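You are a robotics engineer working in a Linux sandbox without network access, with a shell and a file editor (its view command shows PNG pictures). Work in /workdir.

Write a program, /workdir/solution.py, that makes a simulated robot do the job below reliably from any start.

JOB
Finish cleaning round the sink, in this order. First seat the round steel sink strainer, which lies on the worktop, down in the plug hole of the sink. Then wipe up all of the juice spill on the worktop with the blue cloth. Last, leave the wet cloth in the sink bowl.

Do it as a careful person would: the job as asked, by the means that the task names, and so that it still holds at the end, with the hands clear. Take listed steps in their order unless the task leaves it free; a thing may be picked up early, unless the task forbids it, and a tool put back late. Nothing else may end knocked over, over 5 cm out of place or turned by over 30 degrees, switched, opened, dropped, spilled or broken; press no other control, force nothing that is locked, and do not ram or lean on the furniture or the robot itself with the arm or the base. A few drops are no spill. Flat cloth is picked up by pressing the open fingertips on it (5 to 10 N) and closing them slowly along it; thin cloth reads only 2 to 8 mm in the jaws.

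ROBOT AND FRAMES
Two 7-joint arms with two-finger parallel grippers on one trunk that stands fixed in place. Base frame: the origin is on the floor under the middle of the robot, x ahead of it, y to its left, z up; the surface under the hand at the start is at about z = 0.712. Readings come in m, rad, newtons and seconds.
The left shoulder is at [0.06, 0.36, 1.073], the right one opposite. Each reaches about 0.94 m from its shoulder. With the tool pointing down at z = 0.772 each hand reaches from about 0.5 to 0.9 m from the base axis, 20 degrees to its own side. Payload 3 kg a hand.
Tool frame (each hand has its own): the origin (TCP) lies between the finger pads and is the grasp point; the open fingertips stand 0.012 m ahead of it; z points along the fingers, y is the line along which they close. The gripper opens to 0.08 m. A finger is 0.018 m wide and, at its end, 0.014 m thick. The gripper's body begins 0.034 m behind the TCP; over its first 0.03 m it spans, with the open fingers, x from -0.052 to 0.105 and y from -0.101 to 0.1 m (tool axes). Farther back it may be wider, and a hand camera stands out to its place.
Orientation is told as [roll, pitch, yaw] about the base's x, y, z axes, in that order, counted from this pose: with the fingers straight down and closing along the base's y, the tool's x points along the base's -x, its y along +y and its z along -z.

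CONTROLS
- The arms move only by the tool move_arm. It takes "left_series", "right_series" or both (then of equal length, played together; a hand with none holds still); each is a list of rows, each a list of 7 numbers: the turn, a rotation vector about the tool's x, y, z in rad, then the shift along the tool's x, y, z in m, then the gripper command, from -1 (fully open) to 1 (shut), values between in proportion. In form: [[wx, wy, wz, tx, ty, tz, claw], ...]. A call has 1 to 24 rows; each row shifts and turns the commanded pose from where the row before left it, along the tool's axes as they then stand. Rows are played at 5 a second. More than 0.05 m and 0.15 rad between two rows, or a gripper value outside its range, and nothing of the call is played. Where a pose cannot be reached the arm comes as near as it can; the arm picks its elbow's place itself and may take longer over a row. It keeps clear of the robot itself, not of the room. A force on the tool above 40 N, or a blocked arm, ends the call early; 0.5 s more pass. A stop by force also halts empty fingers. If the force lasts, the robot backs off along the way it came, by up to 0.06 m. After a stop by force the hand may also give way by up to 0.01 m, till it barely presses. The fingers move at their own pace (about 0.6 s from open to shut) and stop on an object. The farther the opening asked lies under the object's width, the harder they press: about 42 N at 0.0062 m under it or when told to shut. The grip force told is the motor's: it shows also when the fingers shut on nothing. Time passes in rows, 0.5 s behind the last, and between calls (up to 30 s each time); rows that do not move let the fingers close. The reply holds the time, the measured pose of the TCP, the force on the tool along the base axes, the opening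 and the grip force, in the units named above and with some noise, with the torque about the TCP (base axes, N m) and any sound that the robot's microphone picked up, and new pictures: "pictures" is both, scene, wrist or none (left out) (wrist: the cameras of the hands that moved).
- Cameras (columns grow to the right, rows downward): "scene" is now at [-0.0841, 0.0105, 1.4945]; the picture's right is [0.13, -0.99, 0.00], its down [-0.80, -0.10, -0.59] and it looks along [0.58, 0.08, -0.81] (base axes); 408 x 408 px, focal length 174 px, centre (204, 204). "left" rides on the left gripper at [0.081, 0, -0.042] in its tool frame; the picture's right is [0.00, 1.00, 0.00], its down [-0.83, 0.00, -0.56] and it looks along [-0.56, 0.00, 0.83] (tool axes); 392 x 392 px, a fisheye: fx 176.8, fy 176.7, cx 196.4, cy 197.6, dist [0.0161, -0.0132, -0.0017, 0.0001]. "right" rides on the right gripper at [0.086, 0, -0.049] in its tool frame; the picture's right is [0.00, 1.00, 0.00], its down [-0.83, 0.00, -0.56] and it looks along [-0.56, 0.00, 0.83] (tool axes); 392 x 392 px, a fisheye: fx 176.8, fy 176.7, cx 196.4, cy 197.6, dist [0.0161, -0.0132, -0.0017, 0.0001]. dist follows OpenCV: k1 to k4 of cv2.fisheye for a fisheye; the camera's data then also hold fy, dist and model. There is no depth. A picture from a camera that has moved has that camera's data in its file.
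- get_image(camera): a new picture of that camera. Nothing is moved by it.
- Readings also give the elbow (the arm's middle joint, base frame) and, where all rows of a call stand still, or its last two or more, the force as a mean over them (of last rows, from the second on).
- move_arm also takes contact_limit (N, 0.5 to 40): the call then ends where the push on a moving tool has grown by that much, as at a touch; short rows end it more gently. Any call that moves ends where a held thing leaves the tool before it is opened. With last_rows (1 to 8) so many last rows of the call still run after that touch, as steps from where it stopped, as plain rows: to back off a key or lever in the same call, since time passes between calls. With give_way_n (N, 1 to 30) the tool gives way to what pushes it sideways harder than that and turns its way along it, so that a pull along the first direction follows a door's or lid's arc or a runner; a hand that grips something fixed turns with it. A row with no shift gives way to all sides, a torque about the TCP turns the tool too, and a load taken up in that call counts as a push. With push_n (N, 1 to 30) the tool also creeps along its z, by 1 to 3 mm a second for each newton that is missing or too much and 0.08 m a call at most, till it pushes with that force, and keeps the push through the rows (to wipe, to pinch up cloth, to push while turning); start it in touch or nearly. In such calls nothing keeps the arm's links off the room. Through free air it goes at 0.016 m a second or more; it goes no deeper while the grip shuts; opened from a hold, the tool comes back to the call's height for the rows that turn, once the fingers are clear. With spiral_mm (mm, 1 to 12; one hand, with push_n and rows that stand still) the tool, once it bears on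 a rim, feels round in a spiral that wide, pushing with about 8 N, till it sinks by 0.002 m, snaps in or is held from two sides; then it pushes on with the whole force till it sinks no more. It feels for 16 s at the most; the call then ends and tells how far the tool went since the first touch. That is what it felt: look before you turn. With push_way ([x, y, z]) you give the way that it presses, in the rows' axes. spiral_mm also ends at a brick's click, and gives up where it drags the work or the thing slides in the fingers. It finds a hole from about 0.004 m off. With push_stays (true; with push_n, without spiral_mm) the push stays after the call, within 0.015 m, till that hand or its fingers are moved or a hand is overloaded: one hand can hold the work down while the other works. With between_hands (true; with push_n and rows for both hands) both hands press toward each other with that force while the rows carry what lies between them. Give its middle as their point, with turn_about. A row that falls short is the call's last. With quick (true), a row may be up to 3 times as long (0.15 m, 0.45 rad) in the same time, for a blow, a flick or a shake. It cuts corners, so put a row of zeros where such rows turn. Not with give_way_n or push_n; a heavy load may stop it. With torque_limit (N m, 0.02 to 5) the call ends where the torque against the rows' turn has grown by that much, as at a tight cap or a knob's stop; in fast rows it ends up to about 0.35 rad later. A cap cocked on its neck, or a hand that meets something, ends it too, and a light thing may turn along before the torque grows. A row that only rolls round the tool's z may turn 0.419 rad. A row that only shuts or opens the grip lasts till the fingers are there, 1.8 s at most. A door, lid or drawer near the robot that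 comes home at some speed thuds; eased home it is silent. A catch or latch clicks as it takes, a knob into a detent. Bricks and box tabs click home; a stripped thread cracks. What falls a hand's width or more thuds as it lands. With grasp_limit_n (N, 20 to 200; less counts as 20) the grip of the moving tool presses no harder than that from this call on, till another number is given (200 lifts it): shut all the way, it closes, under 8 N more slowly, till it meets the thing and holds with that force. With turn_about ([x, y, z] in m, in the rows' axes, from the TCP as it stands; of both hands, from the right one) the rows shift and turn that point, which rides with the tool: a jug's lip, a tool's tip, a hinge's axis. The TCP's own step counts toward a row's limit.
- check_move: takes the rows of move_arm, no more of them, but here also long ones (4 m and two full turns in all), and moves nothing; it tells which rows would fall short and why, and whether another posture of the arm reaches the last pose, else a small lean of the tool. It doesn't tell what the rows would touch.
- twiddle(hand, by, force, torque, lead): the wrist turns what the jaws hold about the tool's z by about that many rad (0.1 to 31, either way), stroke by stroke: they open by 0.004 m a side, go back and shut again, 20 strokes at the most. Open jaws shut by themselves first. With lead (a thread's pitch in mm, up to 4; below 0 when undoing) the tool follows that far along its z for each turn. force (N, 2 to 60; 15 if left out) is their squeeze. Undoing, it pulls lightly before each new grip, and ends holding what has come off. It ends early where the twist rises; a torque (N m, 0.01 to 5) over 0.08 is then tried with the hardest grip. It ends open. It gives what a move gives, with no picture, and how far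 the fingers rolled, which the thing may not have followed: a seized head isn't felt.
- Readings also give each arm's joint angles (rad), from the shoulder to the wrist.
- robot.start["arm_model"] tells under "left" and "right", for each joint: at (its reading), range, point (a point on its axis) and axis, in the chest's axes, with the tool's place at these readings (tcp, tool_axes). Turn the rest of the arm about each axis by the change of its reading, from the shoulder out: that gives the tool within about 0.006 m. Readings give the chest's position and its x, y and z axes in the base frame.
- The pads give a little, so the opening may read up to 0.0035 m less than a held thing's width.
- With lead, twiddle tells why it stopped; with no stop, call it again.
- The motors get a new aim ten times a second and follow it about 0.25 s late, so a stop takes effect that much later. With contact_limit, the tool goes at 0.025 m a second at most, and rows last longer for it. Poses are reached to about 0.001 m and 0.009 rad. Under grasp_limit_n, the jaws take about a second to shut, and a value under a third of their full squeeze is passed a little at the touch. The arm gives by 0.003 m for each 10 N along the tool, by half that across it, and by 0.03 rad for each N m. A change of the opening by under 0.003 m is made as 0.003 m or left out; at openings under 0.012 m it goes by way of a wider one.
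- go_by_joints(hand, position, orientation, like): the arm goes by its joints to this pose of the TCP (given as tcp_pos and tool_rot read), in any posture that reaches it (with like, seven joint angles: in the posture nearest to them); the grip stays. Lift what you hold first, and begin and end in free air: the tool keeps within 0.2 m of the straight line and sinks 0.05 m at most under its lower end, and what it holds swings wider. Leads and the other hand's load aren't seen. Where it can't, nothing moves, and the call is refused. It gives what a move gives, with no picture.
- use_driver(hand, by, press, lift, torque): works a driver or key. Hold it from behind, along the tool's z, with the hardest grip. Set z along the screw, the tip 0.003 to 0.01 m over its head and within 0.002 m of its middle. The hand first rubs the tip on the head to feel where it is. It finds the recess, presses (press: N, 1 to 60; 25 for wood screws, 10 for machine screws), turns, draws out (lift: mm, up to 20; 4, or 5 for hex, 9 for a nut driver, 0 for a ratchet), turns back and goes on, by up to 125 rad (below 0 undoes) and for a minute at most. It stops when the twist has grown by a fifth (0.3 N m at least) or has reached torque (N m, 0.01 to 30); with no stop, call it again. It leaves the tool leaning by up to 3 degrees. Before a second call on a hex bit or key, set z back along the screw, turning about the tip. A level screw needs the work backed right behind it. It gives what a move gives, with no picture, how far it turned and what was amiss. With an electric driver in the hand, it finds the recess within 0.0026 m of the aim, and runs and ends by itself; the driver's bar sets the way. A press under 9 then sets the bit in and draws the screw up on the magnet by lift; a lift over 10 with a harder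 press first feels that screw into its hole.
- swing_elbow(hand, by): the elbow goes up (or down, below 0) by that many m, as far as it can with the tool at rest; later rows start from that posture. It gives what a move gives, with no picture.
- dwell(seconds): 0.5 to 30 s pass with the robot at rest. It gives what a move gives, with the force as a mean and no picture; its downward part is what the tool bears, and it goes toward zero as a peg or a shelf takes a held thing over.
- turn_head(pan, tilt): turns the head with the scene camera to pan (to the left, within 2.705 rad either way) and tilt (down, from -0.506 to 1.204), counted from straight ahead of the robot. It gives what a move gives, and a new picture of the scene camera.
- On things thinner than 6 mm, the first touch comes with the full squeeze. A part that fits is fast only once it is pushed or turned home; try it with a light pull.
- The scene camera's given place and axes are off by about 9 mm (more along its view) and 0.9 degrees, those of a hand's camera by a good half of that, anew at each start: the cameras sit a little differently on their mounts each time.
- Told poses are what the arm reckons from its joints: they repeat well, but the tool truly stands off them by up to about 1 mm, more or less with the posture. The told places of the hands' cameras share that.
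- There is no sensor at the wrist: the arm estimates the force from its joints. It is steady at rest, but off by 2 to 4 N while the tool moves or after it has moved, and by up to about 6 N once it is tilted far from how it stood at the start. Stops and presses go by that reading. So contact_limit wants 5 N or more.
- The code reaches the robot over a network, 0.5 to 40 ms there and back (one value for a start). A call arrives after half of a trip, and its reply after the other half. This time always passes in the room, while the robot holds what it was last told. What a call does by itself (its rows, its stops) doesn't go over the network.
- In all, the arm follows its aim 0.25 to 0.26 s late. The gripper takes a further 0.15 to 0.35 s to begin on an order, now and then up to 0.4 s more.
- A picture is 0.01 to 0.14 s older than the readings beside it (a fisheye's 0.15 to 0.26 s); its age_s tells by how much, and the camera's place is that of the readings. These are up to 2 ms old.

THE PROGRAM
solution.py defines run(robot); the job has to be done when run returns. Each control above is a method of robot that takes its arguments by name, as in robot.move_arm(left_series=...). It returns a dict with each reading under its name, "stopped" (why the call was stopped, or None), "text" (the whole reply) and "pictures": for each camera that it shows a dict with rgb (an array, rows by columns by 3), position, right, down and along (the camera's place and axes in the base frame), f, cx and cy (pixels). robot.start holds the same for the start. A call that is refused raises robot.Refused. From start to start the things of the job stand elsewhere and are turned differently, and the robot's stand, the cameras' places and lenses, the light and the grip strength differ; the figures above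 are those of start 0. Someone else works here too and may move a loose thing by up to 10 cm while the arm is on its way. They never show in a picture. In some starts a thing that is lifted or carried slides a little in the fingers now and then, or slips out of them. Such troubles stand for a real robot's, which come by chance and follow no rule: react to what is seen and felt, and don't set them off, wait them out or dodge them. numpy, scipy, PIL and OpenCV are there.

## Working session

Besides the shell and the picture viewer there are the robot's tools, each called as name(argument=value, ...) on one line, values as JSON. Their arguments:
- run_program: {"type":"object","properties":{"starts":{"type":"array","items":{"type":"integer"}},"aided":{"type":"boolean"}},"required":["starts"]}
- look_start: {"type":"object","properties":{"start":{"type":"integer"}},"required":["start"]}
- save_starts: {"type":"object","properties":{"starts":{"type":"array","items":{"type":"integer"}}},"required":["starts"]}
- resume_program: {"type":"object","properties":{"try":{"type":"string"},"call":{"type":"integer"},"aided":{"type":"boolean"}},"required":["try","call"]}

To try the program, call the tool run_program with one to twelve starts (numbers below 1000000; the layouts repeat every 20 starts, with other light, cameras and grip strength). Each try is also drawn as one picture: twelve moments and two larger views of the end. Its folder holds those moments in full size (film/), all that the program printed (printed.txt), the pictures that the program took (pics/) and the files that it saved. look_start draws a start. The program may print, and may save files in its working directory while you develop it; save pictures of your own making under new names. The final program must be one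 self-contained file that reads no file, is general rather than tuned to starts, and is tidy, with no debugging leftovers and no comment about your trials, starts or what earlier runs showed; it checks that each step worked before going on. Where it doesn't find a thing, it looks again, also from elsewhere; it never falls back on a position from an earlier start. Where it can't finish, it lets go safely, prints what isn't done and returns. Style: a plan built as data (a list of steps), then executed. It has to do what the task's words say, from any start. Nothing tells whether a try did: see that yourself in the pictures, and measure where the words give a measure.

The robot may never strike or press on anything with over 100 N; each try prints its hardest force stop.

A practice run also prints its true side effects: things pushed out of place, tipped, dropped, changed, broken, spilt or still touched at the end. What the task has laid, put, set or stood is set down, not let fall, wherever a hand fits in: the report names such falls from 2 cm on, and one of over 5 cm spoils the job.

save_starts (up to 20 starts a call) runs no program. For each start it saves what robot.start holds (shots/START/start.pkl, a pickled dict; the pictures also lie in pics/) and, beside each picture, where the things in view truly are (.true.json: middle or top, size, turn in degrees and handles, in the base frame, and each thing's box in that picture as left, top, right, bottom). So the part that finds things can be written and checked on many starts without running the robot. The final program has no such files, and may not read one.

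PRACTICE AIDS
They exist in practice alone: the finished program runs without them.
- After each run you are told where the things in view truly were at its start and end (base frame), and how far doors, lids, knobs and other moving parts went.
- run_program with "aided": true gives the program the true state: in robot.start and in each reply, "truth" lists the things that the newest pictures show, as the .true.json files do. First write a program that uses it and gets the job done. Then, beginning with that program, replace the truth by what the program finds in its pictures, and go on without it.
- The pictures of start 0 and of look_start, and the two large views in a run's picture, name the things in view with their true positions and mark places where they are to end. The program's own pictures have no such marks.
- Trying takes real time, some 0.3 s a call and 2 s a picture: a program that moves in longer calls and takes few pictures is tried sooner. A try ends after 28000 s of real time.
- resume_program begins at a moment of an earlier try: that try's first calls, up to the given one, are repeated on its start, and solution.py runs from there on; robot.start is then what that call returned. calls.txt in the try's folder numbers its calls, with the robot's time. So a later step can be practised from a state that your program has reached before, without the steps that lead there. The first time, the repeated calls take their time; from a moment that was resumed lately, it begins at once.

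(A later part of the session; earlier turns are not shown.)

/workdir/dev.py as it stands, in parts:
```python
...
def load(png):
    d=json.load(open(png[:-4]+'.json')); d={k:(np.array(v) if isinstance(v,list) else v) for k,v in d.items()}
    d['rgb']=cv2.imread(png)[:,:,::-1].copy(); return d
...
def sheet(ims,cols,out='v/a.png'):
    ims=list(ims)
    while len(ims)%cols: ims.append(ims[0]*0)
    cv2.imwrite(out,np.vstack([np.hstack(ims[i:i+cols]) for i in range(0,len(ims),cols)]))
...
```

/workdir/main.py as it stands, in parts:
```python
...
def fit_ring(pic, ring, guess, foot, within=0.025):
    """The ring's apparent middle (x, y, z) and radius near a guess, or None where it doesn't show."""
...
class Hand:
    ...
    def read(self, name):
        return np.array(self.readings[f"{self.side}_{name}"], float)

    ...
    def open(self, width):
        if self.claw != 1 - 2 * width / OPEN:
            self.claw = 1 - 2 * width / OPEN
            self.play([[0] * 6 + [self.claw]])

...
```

run_program(starts=[53,49,57,73,69,93])

```text
start 53: the program ran to its end; ended at 159 s after 122 calls; force stops 0; side effects: none; picture: runs/015_start53/film.png
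truly, at the start (base frame, m): sink strainer middle [0.32, 0.46, 0.865], turned -94.0 degrees; plug hole top [0.608, -0.25, 0.682], turned -90.0 degrees; blue cloth middle [0.344, -0.103, 0.856], its own corners [[0.295, 0.01, 0.851], [0.297, -0.008, 0.86], [0.311, 0.007, 0.857], [0.309, 0.002, 0.855]], 27% lying open; sink bowl top [0.626, -0.217, 0.712], turned -90.0 degrees; tap spout middle [0.779, -0.418, 1.123], turned to 0.0 degrees (shut 0.0, open 100.0); tissue middle [0.892, 0.171, 0.955], its own corners [[0.866, 0.239, 0.929], [0.895, 0.133, 0.927], [0.884, 0.116, 1.025], [0.905, 0.236, 0.972]], 24% lying open; tissue box lid middle [0.892, 0.168, 0.954], turned -90.0 degrees; tap lever middle [0.77, -0.451, 0.944], turned to -0.0 degrees (shut 0.0, open 24.0)
truly, at the end (base frame, m): sink strainer middle [0.607, -0.25, 0.697], turned -128.0 degrees; plug hole top [0.608, -0.25, 0.682], turned -90.0 degrees; blue cloth middle [0.344, -0.103, 0.856], its own corners [[0.295, 0.01, 0.851], [0.297, -0.008, 0.86], [0.311, 0.007, 0.857], [0.309, 0.002, 0.855]], 27% lying open; sink bowl top [0.626, -0.217, 0.712], turned -90.0 degrees; sponge middle [0.655, 0.795, 0.866]; tap spout middle [0.779, -0.418, 1.123], turned to 0.0 degrees (shut 0.0, open 100.0); tap lever middle [0.77, -0.451, 0.944], turned to -0.0 degrees (shut 0.0, open 24.0); sink plug middle [0.61, 0.93, 0.873], turned -90.0 degrees
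truly, parts that move: tap spout turns from 0 (shut) to 100 (open) degrees: 0 at the start, 0 to 0 on the way, 0 at the end; tap lever turns from 0 (shut) to 24 (open) degrees: -0 at the start, -0 to -0 on the way, -0 at the end
INJECT set down at [0.316 0.42  0.939]
bring the strainer within the right hand's reach: no round edge shows under the hand
Done: the strainer is seated, the spill is wiped up and the cloth lies in the bowl.

start 49: the program ran to its end; ended at 128 s after 102 calls; force stops 0; side effects: none; picture: runs/015_start49/film.png
truly, at the start (base frame, m): sink strainer middle [0.354, 0.307, 0.865], turned 174.0 degrees; plug hole top [0.608, -0.15, 0.682], turned -90.0 degrees; blue cloth middle [0.344, -0.003, 0.856], its own corners [[0.295, 0.11, 0.851], [0.297, 0.092, 0.86], [0.311, 0.107, 0.857], [0.309, 0.102, 0.855]], 27% lying open; sink bowl top [0.626, -0.117, 0.712], turned -90.0 degrees; tap spout middle [0.779, -0.318, 1.123], turned to 0.0 degrees (shut 0.0, open 100.0); tap lever middle [0.77, -0.351, 0.944], turned to -0.0 degrees (shut 0.0, open 24.0); tissue middle [0.892, 0.271, 0.955], its own corners [[0.866, 0.339, 0.929], [0.895, 0.233, 0.927], [0.884, 0.216, 1.025], [0.905, 0.336, 0.972]], 24% lying open; tissue box lid middle [0.892, 0.268, 0.954], turned -90.0 degrees; tissue box middle [0.892, 0.268, 0.903], turned -90.0 degrees
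truly, at the end (base frame, m): sink strainer middle [0.609, -0.15, 0.697], turned 137.0 degrees; plug hole top [0.608, -0.15, 0.682], turned -90.0 degrees; blue cloth middle [0.344, -0.003, 0.856], its own corners [[0.295, 0.11, 0.851], [0.297, 0.092, 0.86], [0.311, 0.107, 0.857], [0.309, 0.102, 0.855]], 27% lying open; sink bowl top [0.626, -0.117, 0.712], turned -90.0 degrees; tap lever middle [0.77, -0.351, 0.944], turned to -0.0 degrees (shut 0.0, open 24.0); tap spout middle [0.779, -0.318, 1.123], turned to 0.0 degrees (shut 0.0, open 100.0); sponge middle [0.655, 0.895, 0.866]
truly, parts that move: tap spout turns from 0 (shut) to 100 (open) degrees: 0 at the start, 0 to 0 on the way, 0 at the end; tap lever turns from 0 (shut) to 24 (open) degrees: -0 at the start, -0 to -0 on the way, -0 at the end
INJECT set down at [0.318 0.421 0.94 ]
Done: the strainer is seated, the spill is wiped up and the cloth lies in the bowl.

start 57: the program ran to its end; ended at 159 s after 126 calls; force stops 0; side effects: none; picture: runs/015_start57/film.png
truly, at the start (base frame, m): sink strainer middle [0.482, 0.388, 0.865], turned -14.0 degrees; plug hole top [0.608, -0.15, 0.682], turned -90.0 degrees; blue cloth middle [0.344, -0.003, 0.856], its own corners [[0.295, 0.11, 0.851], [0.297, 0.092, 0.86], [0.311, 0.107, 0.857], [0.309, 0.102, 0.855]], 27% lying open; sink bowl top [0.625, -0.117, 0.712], turned -90.0 degrees; tap spout middle [0.779, -0.318, 1.123], turned to 0.0 degrees (shut 0.0, open 100.0); tap lever middle [0.77, -0.351, 0.944], turned to -0.0 degrees (shut 0.0, open 24.0)
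truly, at the end (base frame, m): sink strainer middle [0.607, -0.15, 0.697], turned -76.0 degrees; plug hole top [0.608, -0.15, 0.682], turned -90.0 degrees; blue cloth middle [0.344, -0.003, 0.856], its own corners [[0.295, 0.11, 0.851], [0.297, 0.092, 0.86], [0.311, 0.107, 0.857], [0.309, 0.102, 0.855]], 27% lying open; sink bowl top [0.625, -0.117, 0.712], turned -90.0 degrees; tap lever middle [0.77, -0.351, 0.944], turned to -0.0 degrees (shut 0.0, open 24.0); tap spout middle [0.779, -0.318, 1.123], turned to 0.0 degrees (shut 0.0, open 100.0); sponge middle [0.655, 0.895, 0.866]
truly, parts that move: tap spout turns from 0 (shut) to 100 (open) degrees: 0 at the start, 0 to 0 on the way, 0 at the end; tap lever turns from 0 (shut) to 24 (open) degrees: -0 at the start, -0 to -0 on the way, -0 at the end
INJECT set down at [0.313 0.412 0.94 ]
bring the strainer within the right hand's reach: stopped in row 1 (left hand): the held thing left the tool; the commanded pose is now the measured one
bring the strainer within the right hand's reach: no round edge shows under the hand
Done: the strainer is seated, the spill is wiped up and the cloth lies in the bowl.

start 73: the program ran to its end; ended at 166 s after 138 calls; force stops 0; side effects: none; picture: runs/015_start73/film.png
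truly, at the start (base frame, m): sink strainer middle [0.32, 0.46, 0.865], turned -94.0 degrees; plug hole top [0.608, -0.25, 0.682], turned -90.0 degrees; blue cloth middle [0.344, -0.103, 0.856], its own corners [[0.295, 0.01, 0.851], [0.297, -0.008, 0.86], [0.311, 0.007, 0.857], [0.309, 0.002, 0.855]], 27% lying open; sink bowl top [0.625, -0.217, 0.712], turned -90.0 degrees; tap spout middle [0.779, -0.418, 1.123], turned to 0.0 degrees (shut 0.0, open 100.0); tissue middle [0.892, 0.171, 0.955], its own corners [[0.866, 0.239, 0.929], [0.895, 0.133, 0.927], [0.884, 0.116, 1.025], [0.905, 0.236, 0.972]], 24% lying open; tissue box lid middle [0.892, 0.168, 0.954], turned -91.0 degrees; tissue box middle [0.892, 0.168, 0.903], turned -91.0 degrees; tap lever middle [0.77, -0.451, 0.944], turned to -0.0 degrees (shut 0.0, open 24.0)
truly, at the end (base frame, m): sink strainer middle [0.61, -0.247, 0.697], turned -145.0 degrees; plug hole top [0.608, -0.25, 0.682], turned -90.0 degrees; blue cloth middle [0.344, -0.103, 0.856], its own corners [[0.295, 0.01, 0.851], [0.297, -0.008, 0.86], [0.311, 0.007, 0.857], [0.309, 0.002, 0.855]], 27% lying open; sink bowl top [0.625, -0.217, 0.712], turned -90.0 degrees; sponge middle [0.655, 0.795, 0.866]; tap spout middle [0.779, -0.418, 1.123], turned to 0.0 degrees (shut 0.0, open 100.0); tap lever middle [0.77, -0.451, 0.944], turned to -0.0 degrees (shut 0.0, open 24.0); sink plug middle [0.61, 0.93, 0.873], turned -90.0 degrees
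truly, parts that move: tap spout turns from 0 (shut) to 100 (open) degrees: 0 at the start, 0 to 0 on the way, 0 at the end; tap lever turns from 0 (shut) to 24 (open) degrees: -0 at the start, -0 to -0 on the way, -0 at the end
pre set: the strainer has moved
INJECT set down at [0.318 0.338 0.939]
Done: the strainer is seated, the spill is wiped up and the cloth lies in the bowl.

start 69: the program ran to its end; ended at 99 s after 74 calls; force stops 0; side effects: none; picture: runs/015_start69/film.png
truly, at the start (base frame, m): sink strainer middle [0.354, 0.307, 0.865], turned 174.0 degrees; plug hole top [0.608, -0.15, 0.682], turned -90.0 degrees; blue cloth middle [0.344, -0.003, 0.856], its own corners [[0.295, 0.11, 0.851], [0.297, 0.092, 0.86], [0.311, 0.107, 0.857], [0.309, 0.102, 0.855]], 27% lying open; sink bowl top [0.626, -0.117, 0.712], turned -90.0 degrees; tap spout middle [0.779, -0.318, 1.123], turned to 0.0 degrees (shut 0.0, open 100.0); tissue middle [0.892, 0.271, 0.955], its own corners [[0.866, 0.339, 0.929], [0.895, 0.233, 0.927], [0.884, 0.216, 1.025], [0.905, 0.336, 0.972]], 24% lying open; tissue box lid middle [0.892, 0.268, 0.954], turned -90.0 degrees; tap lever middle [0.77, -0.351, 0.944], turned to -0.0 degrees (shut 0.0, open 24.0); tissue box middle [0.892, 0.268, 0.903], turned -90.0 degrees
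truly, at the end (base frame, m): sink strainer middle [0.607, -0.15, 0.697], turned 132.0 degrees; plug hole top [0.608, -0.15, 0.682], turned -90.0 degrees; blue cloth middle [0.344, -0.003, 0.856], its own corners [[0.295, 0.11, 0.851], [0.297, 0.092, 0.86], [0.311, 0.107, 0.857], [0.309, 0.102, 0.855]], 27% lying open; sink bowl top [0.626, -0.117, 0.712], turned -90.0 degrees; tap lever middle [0.77, -0.351, 0.944], turned to -0.0 degrees (shut 0.0, open 24.0); tap spout middle [0.779, -0.318, 1.123], turned to 0.0 degrees (shut 0.0, open 100.0); sponge middle [0.655, 0.895, 0.866]
truly, parts that move: tap spout turns from 0 (shut) to 100 (open) degrees: 0 at the start, 0 to 0 on the way, 0 at the end; tap lever turns from 0 (shut) to 24 (open) degrees: -0 at the start, -0 to -0 on the way, -0 at the end
INJECT set down at [0.312 0.306 0.939]
Done: the strainer is seated, the spill is wiped up and the cloth lies in the bowl.

start 93: the program ran to its end; ended at 122 s after 92 calls; force stops 0; side effects: none; picture: runs/015_start93/film.png
truly, at the start (base frame, m): sink strainer middle [0.32, 0.46, 0.865], turned -94.0 degrees; plug hole top [0.608, -0.25, 0.682], turned -90.0 degrees; blue cloth middle [0.344, -0.103, 0.856], its own corners [[0.295, 0.01, 0.851], [0.297, -0.008, 0.86], [0.311, 0.007, 0.857], [0.309, 0.002, 0.855]], 27% lying open; sink bowl top [0.625, -0.217, 0.712], turned -90.0 degrees; tap spout middle [0.779, -0.418, 1.123], turned to 0.0 degrees (shut 0.0, open 100.0); tap lever middle [0.77, -0.451, 0.944], turned to -0.0 degrees (shut 0.0, open 24.0); tissue box lid middle [0.892, 0.168, 0.954], turned -91.0 degrees; tissue middle [0.892, 0.171, 0.955], its own corners [[0.866, 0.239, 0.929], [0.895, 0.133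, 0.927], [0.884, 0.116, 1.025], [0.905, 0.236, 0.972]], 24% lying open; tissue box middle [0.892, 0.168, 0.903], turned -91.0 degrees
truly, at the end (base frame, m): sink strainer middle [0.606, -0.25, 0.697], turned -140.0 degrees; plug hole top [0.608, -0.25, 0.682], turned -90.0 degrees; blue cloth middle [0.344, -0.103, 0.856], its own corners [[0.295, 0.01, 0.851], [0.297, -0.008, 0.86], [0.311, 0.007, 0.857], [0.309, 0.002, 0.855]], 27% lying open; sink bowl top [0.625, -0.217, 0.712], turned -90.0 degrees; sponge middle [0.655, 0.795, 0.866]; tap spout middle [0.779, -0.418, 1.123], turned to 0.0 degrees (shut 0.0, open 100.0); tap lever middle [0.77, -0.451, 0.944], turned to -0.0 degrees (shut 0.0, open 24.0); sink plug middle [0.61, 0.93, 0.873], turned -90.0 degrees
truly, parts that move: tap spout turns from 0 (shut) to 100 (open) degrees: 0 at the start, 0 to 0 on the way, 0 at the end; tap lever turns from 0 (shut) to 24 (open) degrees: -0 at the start, -0 to -0 on the way, -0 at the end
INJECT set down at [0.314 0.313 0.94 ]
Done: the strainer is seated, the spill is wiped up and the cloth lies in the bowl.
```

```bash
cd /workdir && grep -c SHORT runs/015_*/log.txt; for s in 53 57 73; do echo "### $s"; grep -E "!!|fit_ring|measure|match_slots.*-> \(0\.[2-9]" runs/015_start$s/log.txt | sed -n '4,22p' | cut -c1-130; done; cat > t8.py <<'E'
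import pickle,re,glob,sys,numpy as np,cv2,dev,main as M
from scipy.optimize import minimize as mz
last=[None]
def spy(*a,**k):
    r=mz(*a,**k); last[0]=-r.fun; return r
M.minimize=spy
ims=[]
for d in sorted(glob.glob(sys.argv[1])):
    D=pickle.load(open(d+'/data.pkl','rb')); L=open(d+'/log.txt').read().split('\n'); out=[]
    for i,l in enumerate(L):
        m=re.match(r'\s+fit_ring \(\[(.*?)\] (\S+)\)',l)
        if m:
            k=int(L[i-1].split()[1]); g=np.array([float(x) for x in m.group(1).split()]); foot=float(m.group(2))
            r=M.fit_ring(D[k]['pic'],M.FLANGE if foot<0.7 else M.RIM,g,foot)
            lean=abs(D[k]['R'][2,2])<0.99
            out.append('%.2f%s'%(last[0],'L' if lean else ''))
            if r is None or last[0]<0.5: ims.append(dev.gam(dev.top(D[k]['pic'],g,0.12,foot+0.024,0.0008,0)))
    print(d[-7:],' '.join(out))
if ims: dev.sheet(ims[:12],4)
E
python3 t8.py 'runs/015_*'
```

```text
runs/015_start49/log.txt:0
runs/015_start53/log.txt:0
runs/015_start57/log.txt:0
runs/015_start69/log.txt:0
runs/015_start73/log.txt:0
runs/015_start93/log.txt:0
### 53
   match_slots ([0.3171 0.4571] 0.8500) -> (0.4275 [0.3151 0.4571 0.85  ])
   fit_ring ([0.3151 0.4571 0.85  ] 0.8500) -> ([0.317  0.4607 0.874 ] 0.0389)
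   fit_ring ([0.317  0.4607 0.874 ] 0.8500) -> ([0.3198 0.458  0.874 ] 0.0381)
   measure ([0.3151 0.4571 0.85  ] 0.8500 0.9450 0.2182 0.2000) -> [0.3197 0.4619 0.85  ]
   fit_ring ([0.3197 0.4619 0.85  ] 0.8500) -> ([0.3206 0.4616 0.874 ] 0.0393)
   match_slots ([0.3151 0.4211] 0.8500) -> (0.4247 [0.3131 0.4211 0.85  ])
   fit_ring ([0.3131 0.4211 0.85  ] 0.8500) -> None
!! Setback('no round edge shows under the hand')
   match_slots ([0.3831 0.4331] 0.8500) -> (0.3744 [0.3791 0.4311 0.85  ])
   fit_ring ([0.3791 0.4311 0.85  ] 0.8500) -> ([0.3848 0.4335 0.874 ] 0.0393)
   fit_ring ([0.3848 0.4335 0.874 ] 0.8500) -> ([0.3844 0.433  0.874 ] 0.0387)
   measure ([0.3791 0.4311 0.85  ] 0.8500 0.9450 0.1315 0.2000) -> [0.3848 0.4337 0.85  ]
   fit_ring ([0.3848 0.4337 0.85  ] 0.8500) -> ([0.3862 0.4334 0.874 ] 0.0396)
   fit_ring ([0.3671 0.0911] 0.8500) -> ([0.366  0.0927 0.874 ] 0.0390)
   fit_ring ([0.366  0.0927 0.85  ] 0.8500) -> ([0.3688 0.0919 0.874 ] 0.0392)
   fit_ring ([0.3688 0.0919 0.874 ] 0.8500) -> ([0.367  0.0936 0.874 ] 0.0393)
   measure ([0.366  0.0927 0.85  ] 0.8500 0.9450 0.5859 0.0000) -> [0.3669 0.0915 0.85  ]
   fit_ring ([0.3669 0.0915 0.85  ] 0.8500) -> ([0.3641 0.0899 0.874 ] 0.0391)
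   match_slots ([ 0.6071 -0.2509  0.682 ] 0.6820 0.0160) -> (0.7803 [ 0.6051 -0.2509  0.682 ])
### 57
   match_slots ([0.483  0.3828] 0.8500) -> (0.6092 [0.483  0.3808 0.85  ])
   fit_ring ([0.483  0.3808 0.85  ] 0.8500) -> ([0.4803 0.3861 0.874 ] 0.0377)
   fit_ring ([0.4803 0.3861 0.874 ] 0.8500) -> ([0.4837 0.387  0.874 ] 0.0372)
   measure ([0.483  0.3808 0.85  ] 0.8500 0.9450 0.0295 0.2000) -> [0.481  0.3895 0.85  ]
   fit_ring ([0.481  0.3895 0.85  ] 0.8500) -> ([0.4814 0.3898 0.874 ] 0.0391)
   match_slots ([0.319  0.4168] 0.8500) -> (0.2486 [0.313  0.4168 0.85  ])
   match_slots ([0.313  0.4108] 0.8500) -> (0.3340 [0.311  0.4108 0.85  ])
   fit_ring ([0.311  0.4108 0.85  ] 0.8500) -> ([0.3132 0.4138 0.874 ] 0.0390)
   fit_ring ([0.3132 0.4138 0.874 ] 0.8500) -> ([0.3114 0.412  0.874 ] 0.0392)
   measure ([0.311  0.4108 0.85  ] 0.8500 0.9450 0.1198 0.2000) -> [0.3134 0.4117 0.85  ]
   fit_ring ([0.3134 0.4117 0.85  ] 0.8500) -> ([0.3144 0.4126 0.874 ] 0.0389)
!! Setback('stopped in row 1 (left hand): the held thing left the tool; the commanded pose is now the measured one')
   match_slots ([0.3098 0.4104] 0.8500) -> (0.6050 [0.3098 0.4104 0.85  ])
   fit_ring ([0.3098 0.4104 0.85  ] 0.8500) -> None
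!! Setback('no round edge shows under the hand')
   match_slots ([0.3458 0.3644] 0.8500) -> (0.4069 [0.3458 0.3664 0.85  ])
   fit_ring ([0.3458 0.3664 0.85  ] 0.8500) -> ([0.3467 0.3664 0.874 ] 0.0389)
   fit_ring ([0.3467 0.3664 0.874 ] 0.8500) -> ([0.3476 0.3664 0.874 ] 0.0392)
   measure ([0.3458 0.3664 0.85  ] 0.8500 0.9450 0.0134 0.2000) -> [0.3471 0.3665 0.85  ]
### 73
   match_slots ([0.3227 0.4527] 0.8500) -> (0.2200 [0.3187 0.4587 0.85  ])
   match_slots ([0.3127 0.4507] 0.8500) -> (0.5065 [0.3127 0.4527 0.85  ])
   fit_ring ([0.3127 0.4527 0.85  ] 0.8500) -> ([0.3093 0.4648 0.874 ] 0.0367)
   fit_ring ([0.3093 0.4648 0.874 ] 0.8500) -> ([0.3138 0.4495 0.874 ] 0.0367)
   measure ([0.3127 0.4527 0.85  ] 0.8500 0.9450 0.2111 0.2000) -> [0.3209 0.4599 0.85  ]
   fit_ring ([0.3209 0.4599 0.85  ] 0.8500) -> None
!! Setback('the strainer has moved')
   match_slots ([0.3329 0.3839] 0.8500) -> (0.4511 [0.3329 0.3819 0.85  ])
   fit_ring ([0.3329 0.3819 0.85  ] 0.8500) -> ([0.3346 0.3842 0.874 ] 0.0398)
   fit_ring ([0.3346 0.3842 0.874 ] 0.8500) -> ([0.3351 0.3845 0.874 ] 0.0394)
   measure ([0.3329 0.3819 0.85  ] 0.8500 0.9450 0.0481 0.2000) -> [0.3347 0.3851 0.85  ]
   fit_ring ([0.3347 0.3851 0.85  ] 0.8500) -> ([0.3341 0.3855 0.874 ] 0.0387)
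   match_slots ([0.3247 0.3427] 0.8500) -> (0.2116 [0.3167 0.3407 0.85  ])
   match_slots ([0.3187 0.3387] 0.8500) -> (0.5658 [0.3187 0.3387 0.85  ])
   fit_ring ([0.3187 0.3387 0.85  ] 0.8500) -> ([0.3187 0.339  0.874 ] 0.0389)
   fit_ring ([0.3187 0.339  0.874 ] 0.8500) -> ([0.32   0.3389 0.874 ] 0.0389)
   measure ([0.3187 0.3387 0.85  ] 0.8500 0.9450 -0.0492 0.2000) -> [0.3192 0.3383 0.85  ]
   fit_ring ([0.3192 0.3383 0.85  ] 0.8500) -> ([0.3183 0.3384 0.874 ] 0.0390)
   fit_ring ([0.3687 0.0907] 0.8500) -> ([0.3687 0.0907 0.874 ] 0.0392)
start49 0.80 0.80 0.90L 0.93L 0.74L 0.93L 0.95L 0.75L 0.93L 0.94 0.93 0.73
start53 0.85 0.83 0.73L 0.77L 0.65L 0.19L 0.71L 0.80L 0.65L 0.89L 0.94 0.92 0.67
start57 0.85 0.81 0.94L 0.75L 0.64L 0.75L 0.80L 0.65L 0.14L 0.76L 0.76L 0.64L 0.76L 0.94 0.92 0.67
start69 0.84 0.79 0.68L 0.78L 0.65L 0.91 0.92 0.63
start73 0.83 0.78 0.93L 0.94L 0.15L 0.91L 0.93L 0.75L 0.92L 0.91L 0.76L 0.94L 0.92 0.92 0.65
start93 0.85 0.80 0.75L 0.77L 0.69L 0.81 0.92 0.64
```

View /workdir/v/a.png

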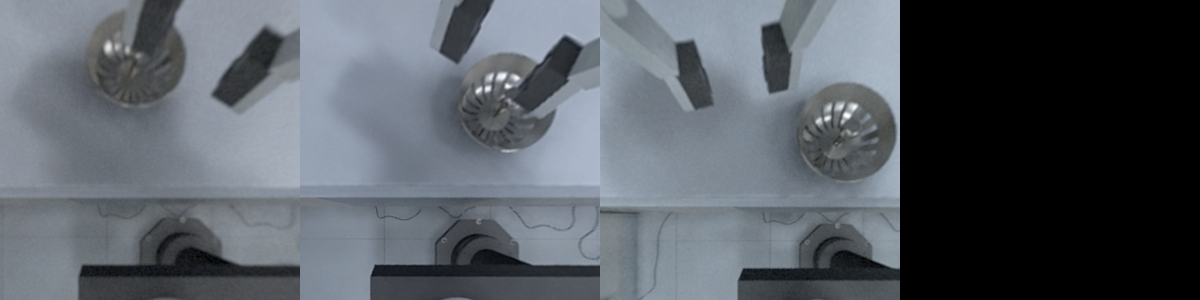

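```bash
cd /workdir && wc main.py && sed -n 1,330p main.py
```

```text
  742  4082 35306 main.py
"""Finish cleaning round the sink: seat the strainer, wipe up the juice, leave the cloth in the bowl.

The right hand works in the plug hole and the left hand on the worktop. A strainer that lies beyond
the right hand's reach is first brought nearer by the left. The things are found with the hand
cameras; the constants below describe the robot, the shapes of the things and where to search.
"""
from collections import Counter, namedtuple
from functools import partial

import cv2
import numpy as np
from scipy.ndimage import gaussian_filter1d, map_coordinates
from scipy.optimize import minimize
from scipy.spatial.transform import Rotation

# Heights of the worktop and the sink (m).
WORKTOP_Z = 0.850
BOWL_FLOOR_Z = 0.712
HOLE_FLOOR_Z = 0.682
# The sink seen from above, counted from the plug hole (m).
BOWL_MIDDLE = np.array([0.010, 0.028])
BOWL_HALF_SIZE = np.array([0.203, 0.178])
BOWL_CORNER = 0.085
SINK_LEFT_EDGE = 0.258
WORKTOP_X, WORKTOP_LEFT = (-0.33, 0.14), 0.92      # its open part, in front of the tap and the wall
# Places to look down on when searching: in the base frame for the plug hole, then counted from it (m).
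HOLE_LOOKOUTS = [(0.47, -0.20), (0.47, -0.02), (0.42, -0.38)]
WORKTOP_SPOTS = [(-0.13, 0.42), (-0.13, 0.62), (-0.25, 0.30), (-0.02, 0.52), (-0.25, 0.55), (-0.13, 0.80)]
SINK_SPOTS = [(-0.25, 0.15), (-0.06, 0.10), (0.02, 0.08), (-0.08, -0.04), (-0.25, -0.05)]

# A round edge: its radius, its height over the thing's foot, and its concentric edges as ratios.
Ring = namedtuple("Ring", "radius rise ratios")
FLANGE = Ring(0.0555, 0.027, (1.0, 0.755))
RIM = Ring(0.039, 0.024, (1.0,))

KNOB_GRASP_RISE = 0.032     # TCP over the strainer's foot while it holds the knob
KNOB_WIDTHS = (0.011, 0.017)
KNOB_APPROACH = 0.028       # wider fingers would stand on the basket's wall
KNOB_RELEASE = 0.022        # wider fingers would wedge in the basket
CLOTH_WIDTHS = (0.0012, 0.035)
CLOTH_HANG = 0.105          # how far the pinched cloth hangs under the TCP
CLOTH_CARRY_Z = WORKTOP_Z + CLOTH_HANG + 0.02
CLOTH_PAD = 0.033           # TCP over a surface on which it presses the pinched cloth
CLOTH_SPOT = (-0.04, 0.10)  # where it is left, counted from the plug hole
CLOTH_ASIDE_YAW = 1.25      # turns the gripper's short side to the left

OPEN = 0.08
TOUCH_N, PINCH_N, WIPE_N = 6, 7, 5
TRAVEL_Z = 0.97
REACH = 0.72                # comfortable level distance from a shoulder to the TCP
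NEAR, NEAR_LEAN = 0.45, 0.2  # nearer than this to its shoulder, an arm needs its wrist leant outward
SHOULDER = {"left": np.array([0.06, 0.36]), "right": np.array([0.06, -0.36])}
PARK = {"left": (0.42, 0.62, 1.08), "right": (0.42, -0.52, 1.08)}
CAMERA_BACK = 0.083         # the hand camera stands this far from the TCP along the tool's x
FINGERS_DOWN = np.diag([-1.0, 1.0, -1.0])
GRIPPER_OUTLINE = np.array([(-0.052, -0.101), (-0.052, 0.101), (0.052, -0.101), (0.052, 0.101),
                            (0.105, -0.045), (0.105, 0.045)])


class Setback(Exception):
    """A step didn't work; the plan may try again."""


def distance(a, b):
    return np.linalg.norm(np.asarray(a)[..., :2] - np.asarray(b)[..., :2], axis=-1)


def tool_axes(roll, pitch, yaw):
    return Rotation.from_euler("xyz", [roll, pitch, yaw]).as_matrix() @ FINGERS_DOWN


def viewpoint(place, yaw, lean):
    """Where a leaning hand stands for a close look, so that its fingers don't hide the place."""
    return place[:2] + 0.07 * lean * np.array([np.cos(yaw), np.sin(yaw)])


# ---------------------------------------------------------------------------------------- pictures

def project(pic, points):
    """Columns and rows at which a fisheye hand camera shows points of the base frame."""
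    d = np.asarray(points, float) - pic["position"]
    x, y, z = d @ pic["right"], d @ pic["down"], d @ pic["along"]
    r = np.hypot(x, y) + 1e-12
    angle = np.minimum(np.arctan2(r, z), 1.5)
    scale = angle * np.polyval([*pic["dist"][::-1], 1.0], angle ** 2) / r
    return pic["cx"] + pic["f"] * x * scale, pic["cy"] + pic["fy"] * y * scale


def sample(pic, points):
    """Log colours at a 2-D array of points, and which of them are in view, clear of the gripper."""
    u, v = (a.astype(np.float32) for a in project(pic, points))
    size = pic["rgb"].shape[0]
    seen = (np.hypot(u - size / 2, v - size / 2) < 0.48 * size) & (v < pic["cy"] + 0.23 * pic["f"])
    return np.log(cv2.remap(pic["rgb"].astype(np.float32), u, v, cv2.INTER_LINEAR) + 8), seen


class TopView:
    """A picture laid out as a square map of the level plane at height z."""

    def __init__(self, pic, centre, half, z, cell):
        steps = np.arange(-round(half / cell), round(half / cell) + 1) * cell
        x, y = np.meshgrid(centre[0] + steps, centre[1] + steps, indexing="ij")
        self.cell, self.xy = cell, np.stack([x, y], -1)
        self.log, self.seen = sample(pic, np.stack([x, y, np.full_like(x, z)], -1))

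    def colours(self, blur):
        """Brightness, red over blue, and blue over green, smoothed over `blur` metres."""
        log = cv2.GaussianBlur(self.log, (0, 0), blur / self.cell)
        return log.mean(2), log[..., 0] - log[..., 2], log[..., 2] - log[..., 1]

    def cells(self, places):
        """Row and column of each place."""
        return np.round((places[:, :2] - self.xy[0, 0]) / self.cell).astype(np.int32)

    def grow(self, mask, by):
        """The cells within `by` metres of a mask."""
        return self.clearance(~mask) <= by

    def clearance(self, mask):
        """Each cell's distance from the nearest cell outside a mask."""
        return cv2.distanceTransform(mask.astype(np.uint8), cv2.DIST_L2, 5) * self.cell

    def patches(self, mask, least_area):
        """The connected parts of a mask with at least that area, the largest first."""
        count, labels, stats, _ = cv2.connectedComponentsWithStats(mask.astype(np.uint8))
        areas = stats[:, cv2.CC_STAT_AREA] * self.cell ** 2
        return [labels == i for i in sorted(range(1, count), key=lambda i: -areas[i]) if areas[i] >= least_area]

    def edges(self, soft):
        """Edge directions as cosine and sine of the doubled angle, of length near 1 on a clear edge."""
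        bright, warm, _ = self.colours(0.9 * self.cell)
        field, energy = 0, soft ** 2
        for channel in (bright, 2 * warm):
            gx, gy = np.gradient(channel)
            field, energy = field + (gx + 1j * gy) ** 2, energy + gx ** 2 + gy ** 2
        field = field / energy * ~self.grow(~self.seen, 2 * self.cell)
        return field.real.astype(np.float32), field.imag.astype(np.float32)

    def roundness(self, edges, inner, outer):
        """For each cell, how well the edges between two radii run round it (1 at best)."""
        steps = np.arange(-np.ceil(outer / self.cell), np.ceil(outer / self.cell) + 1) * self.cell
        offset = steps[:, None] + 1j * steps[None, :]
        band = (abs(offset) >= inner) & (abs(offset) <= outer)
        kernel = band / band.sum() * np.exp(2j * np.angle(offset))
        return sum(cv2.filter2D(e, -1, k.astype(np.float32), borderType=cv2.BORDER_CONSTANT)
                   for e, k in zip(edges, (kernel.real, kernel.imag)))

    def peaks(self, score, least, most):
        """Up to `most` separate places whose score is over `least`, the best first."""
        score, places = score.copy(), []
        while len(places) < most and score.max() > least:
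            places.append(self.xy[np.unravel_index(np.argmax(score), score.shape)])
            score[distance(self.xy, places[-1]) < 0.04] = -np.inf
        return places


def fit_ring(pic, ring, guess, foot, within=0.025):
    """The ring's apparent middle (x, y, z) and radius near a guess, or None where it doesn't show."""
    view = TopView(pic, guess, 1.25 * ring.radius + within + 0.004, foot + ring.rise, 0.001)
    edges = view.edges(0.03)
    radii = np.arange(0.78 * ring.radius, 1.25 * ring.radius, view.cell)
    scores = np.array([sum(view.roundness(edges, r * k - 0.0007, r * k + 0.0007) for k in ring.ratios)
                       for r in radii]) * (distance(view.xy, guess) <= within)
    size, row, column = np.unravel_index(np.argmax(scores), scores.shape)
    angles = np.linspace(0, 2 * np.pi, 180, endpoint=False)

    def misfit(circle):
        at = [[circle[0] + circle[2] * k * np.cos(angles) for k in ring.ratios],
              [circle[1] + circle[2] * k * np.sin(angles) for k in ring.ratios]]
        return -np.mean(map_coordinates(edges[0], at, order=1) * np.cos(2 * angles)
                        + map_coordinates(edges[1], at, order=1) * np.sin(2 * angles))

    first = np.array([row, column, radii[size] / view.cell])
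    fit = minimize(misfit, first, method="Nelder-Mead",
                   options={"initial_simplex": np.vstack([first, first + 0.7 * np.eye(3)]),
                            "xatol": 0.02, "fatol": 1e-3})
    if -fit.fun < 0.4:
        return None
    return np.append(view.xy[0, 0] + fit.x[:2] * view.cell, foot + ring.rise), fit.x[2] * view.cell


def match_slots(pic, guess, foot, within=0.012):
    """How well (0 to 1) the 18 slots of an upright strainer show near a guess, and round which place."""
    angles = np.linspace(0, 2 * np.pi, 108, endpoint=False)
    radii = np.linspace(0.016, 0.029, 7)[:, None]
    wall = np.stack(np.broadcast_arrays(radii * np.cos(angles), radii * np.sin(angles),
                                        0.005 + 0.55 * (radii - 0.015)), -1)
    steps = np.arange(-within, within + 1e-4, 0.002)
    places = np.array([(guess[0] + x, guess[1] + y, foot) for x in steps for y in steps])
    log, seen = sample(pic, (places[:, None, None] + wall).reshape(-1, len(angles), 3))
    grey = log.mean(-1)
    ripple = (grey - gaussian_filter1d(grey, 2.5, mode="wrap")) * seen
    ripple /= np.sqrt(gaussian_filter1d(ripple ** 2, 4, mode="wrap") + 0.02 ** 2)
    beat = (ripple * np.exp(18j * angles)).reshape(len(places), len(radii), -1).mean(1)
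    scores = np.sqrt(2) * abs(gaussian_filter1d(beat, 8, mode="wrap")).mean(1)
    return scores.max(), places[np.argmax(scores)]


def cloth_cells(view):
    """The blue cells, with the stains between them."""
    blue = view.colours(0.002)[2]
    blue = view.seen & (blue > np.median(blue[view.seen]) + 0.2)
    return view.seen & ~view.grow(~view.grow(blue, 0.02), 0.02)


def worktop_colours(view, on_top):
    """Brightness and warmth against the bare worktop, which is most of the cells `on_top`."""
    bright, warm, _ = view.colours(0.002)
    return bright - np.median(bright[on_top]), warm - np.median(warm[on_top])


def behind_held_cloth(view, pic, hand):
    """The cells that the cloth hanging from a hand may hide."""
    corners = np.array([(x, y, z) for x in (-0.07, 0.07) for y in (-0.05, 0.05) for z in (0, CLOTH_HANG + 0.015)])
    points = hand.position + corners @ hand.axes.T
    camera = pic["position"]
    shadow = camera + (points - camera) * ((camera[2] - WORKTOP_Z) / (camera[2] - points[:, 2:]))
    mask = np.zeros(view.seen.shape, np.uint8)
    cv2.fillConvexPoly(mask, cv2.convexHull(view.cells(shadow)[:, ::-1].copy()), 1)
    return (mask > 0) | view.grow(cloth_cells(view), 0.015)


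# ------------------------------------------------------------------------------------------- hands

class Hand:
    """One arm with its gripper and camera; the fingers point down, at most a little aslant."""

    def __init__(self, robot, side, readings):
        self.robot, self.side, self.readings = robot, side, readings
        self.claw, self.lean = -1.0, 0.0
        self.camera_shift = np.zeros(3)     # the camera's true place less its told one, in tool axes

    def read(self, name):
        return np.array(self.readings[f"{self.side}_{name}"], float)

    @property
    def position(self):
        return self.read("tcp_pos")

    @property
    def axes(self):
        return tool_axes(*self.read("tool_rot"))

    @property
    def yaw(self):
        return float(self.read("tool_rot")[2])

    def holds(self, widths):
        return self.claw == 1.0 and widths[0] < self.read("opening") < widths[1]

    def reaches(self, place):
        return distance(place, SHOULDER[self.side]) <= REACH

    def bearing(self, place):
        """The yaw at which the wrist is in the middle of its range at that place."""
        x, y = np.asarray(place)[:2] - SHOULDER[self.side]
        return float(np.arctan2(y, x))

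    def rows(self, points, yaw, step):
        """Rows for straight ways through the points; the turn to `yaw` is made on the first."""
        position, axes, rows = self.position, self.axes, []
        goal = tool_axes(0, self.lean, self.yaw if yaw is None else yaw)
        for point in np.asarray(points, float):
            turn = Rotation.from_matrix(axes.T @ goal).as_rotvec()
            count = max(1, int(np.ceil(max(np.linalg.norm(point - position) / step, np.linalg.norm(turn) / 0.13))))
            for _ in range(count):
                rows.append([*(turn / count), *(axes.T @ (point - position) / count), self.claw])
                axes = axes @ Rotation.from_rotvec(turn / count).as_matrix()
            position = point
        return rows

    def play(self, rows, **options):
        """Play rows, in as many calls as they need. Returns why they were stopped, or None."""
        for part in np.array_split(np.array(rows, float), int(np.ceil(len(rows) / 24))):
            self.readings.update(self.robot.move_arm(**{f"{self.side}_series": part.tolist()}, **options))
            if self.readings["stopped"]:
                return self.readings["stopped"]
        return None

    def move(self, place, z, yaw=None, step=0.04):
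        """Go straight to a place through free air."""
        goal = (place[0], place[1], z)
        stopped = self.play(self.rows([goal], yaw, step))
        if stopped:
            raise Setback(stopped)
        if np.linalg.norm(self.position - goal) > 0.015:
            raise Setback(f"the {self.side} hand fell short of {np.round(goal, 3)}")

    def rise(self, z, step=0.04):
        if self.position[2] < z - 0.005:
            self.move(self.position, z, step=step)

    def travel(self, place, z, yaw, lean=0.0):
        """Go to a place with the empty hand, passing over everything on the worktop."""
        far = distance(self.position, place) > 0.03
        if far:
            self.rise(TRAVEL_Z)
        self.lean = lean
        if far and z < TRAVEL_Z:
            self.move(place, TRAVEL_Z, yaw)
        self.move(place, z, yaw)

    def lower(self, place, z):
        """Go down slowly as far as z. Returns whether it touched something first."""
        return self.play(self.rows([(place[0], place[1], z)], None, 0.004), contact_limit=TOUCH_N) is not None

    def approach(self, place, z):
        """Go down slowly to z where there is little room."""
        if self.lower(place, z):
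            raise Setback(f"the {self.side} hand met something on its way down")

    def open(self, width):
        if self.claw != 1 - 2 * width / OPEN:
            self.claw = 1 - 2 * width / OPEN
            self.play([[0] * 6 + [self.claw]])

    def shut(self):
        self.open(0.0)

    def pinch(self):
        """Press the open fingertips on cloth and close them slowly along it."""
        claws = [-1.0] * 2 + list(np.linspace(-1, 1, 14)) + [1.0] * 2
        self.claw = 1.0
        if self.play([[0] * 6 + [claw] for claw in claws], push_n=PINCH_N):
            self.play([[0] * 6 + [self.claw]])

    def rub(self, places):
        """Slide through the places while pressing on the surface."""
        z = self.position[2]
        stopped = self.play(self.rows([(x, y, z) for x, y in places], None, 0.015), push_n=WIPE_N)
```

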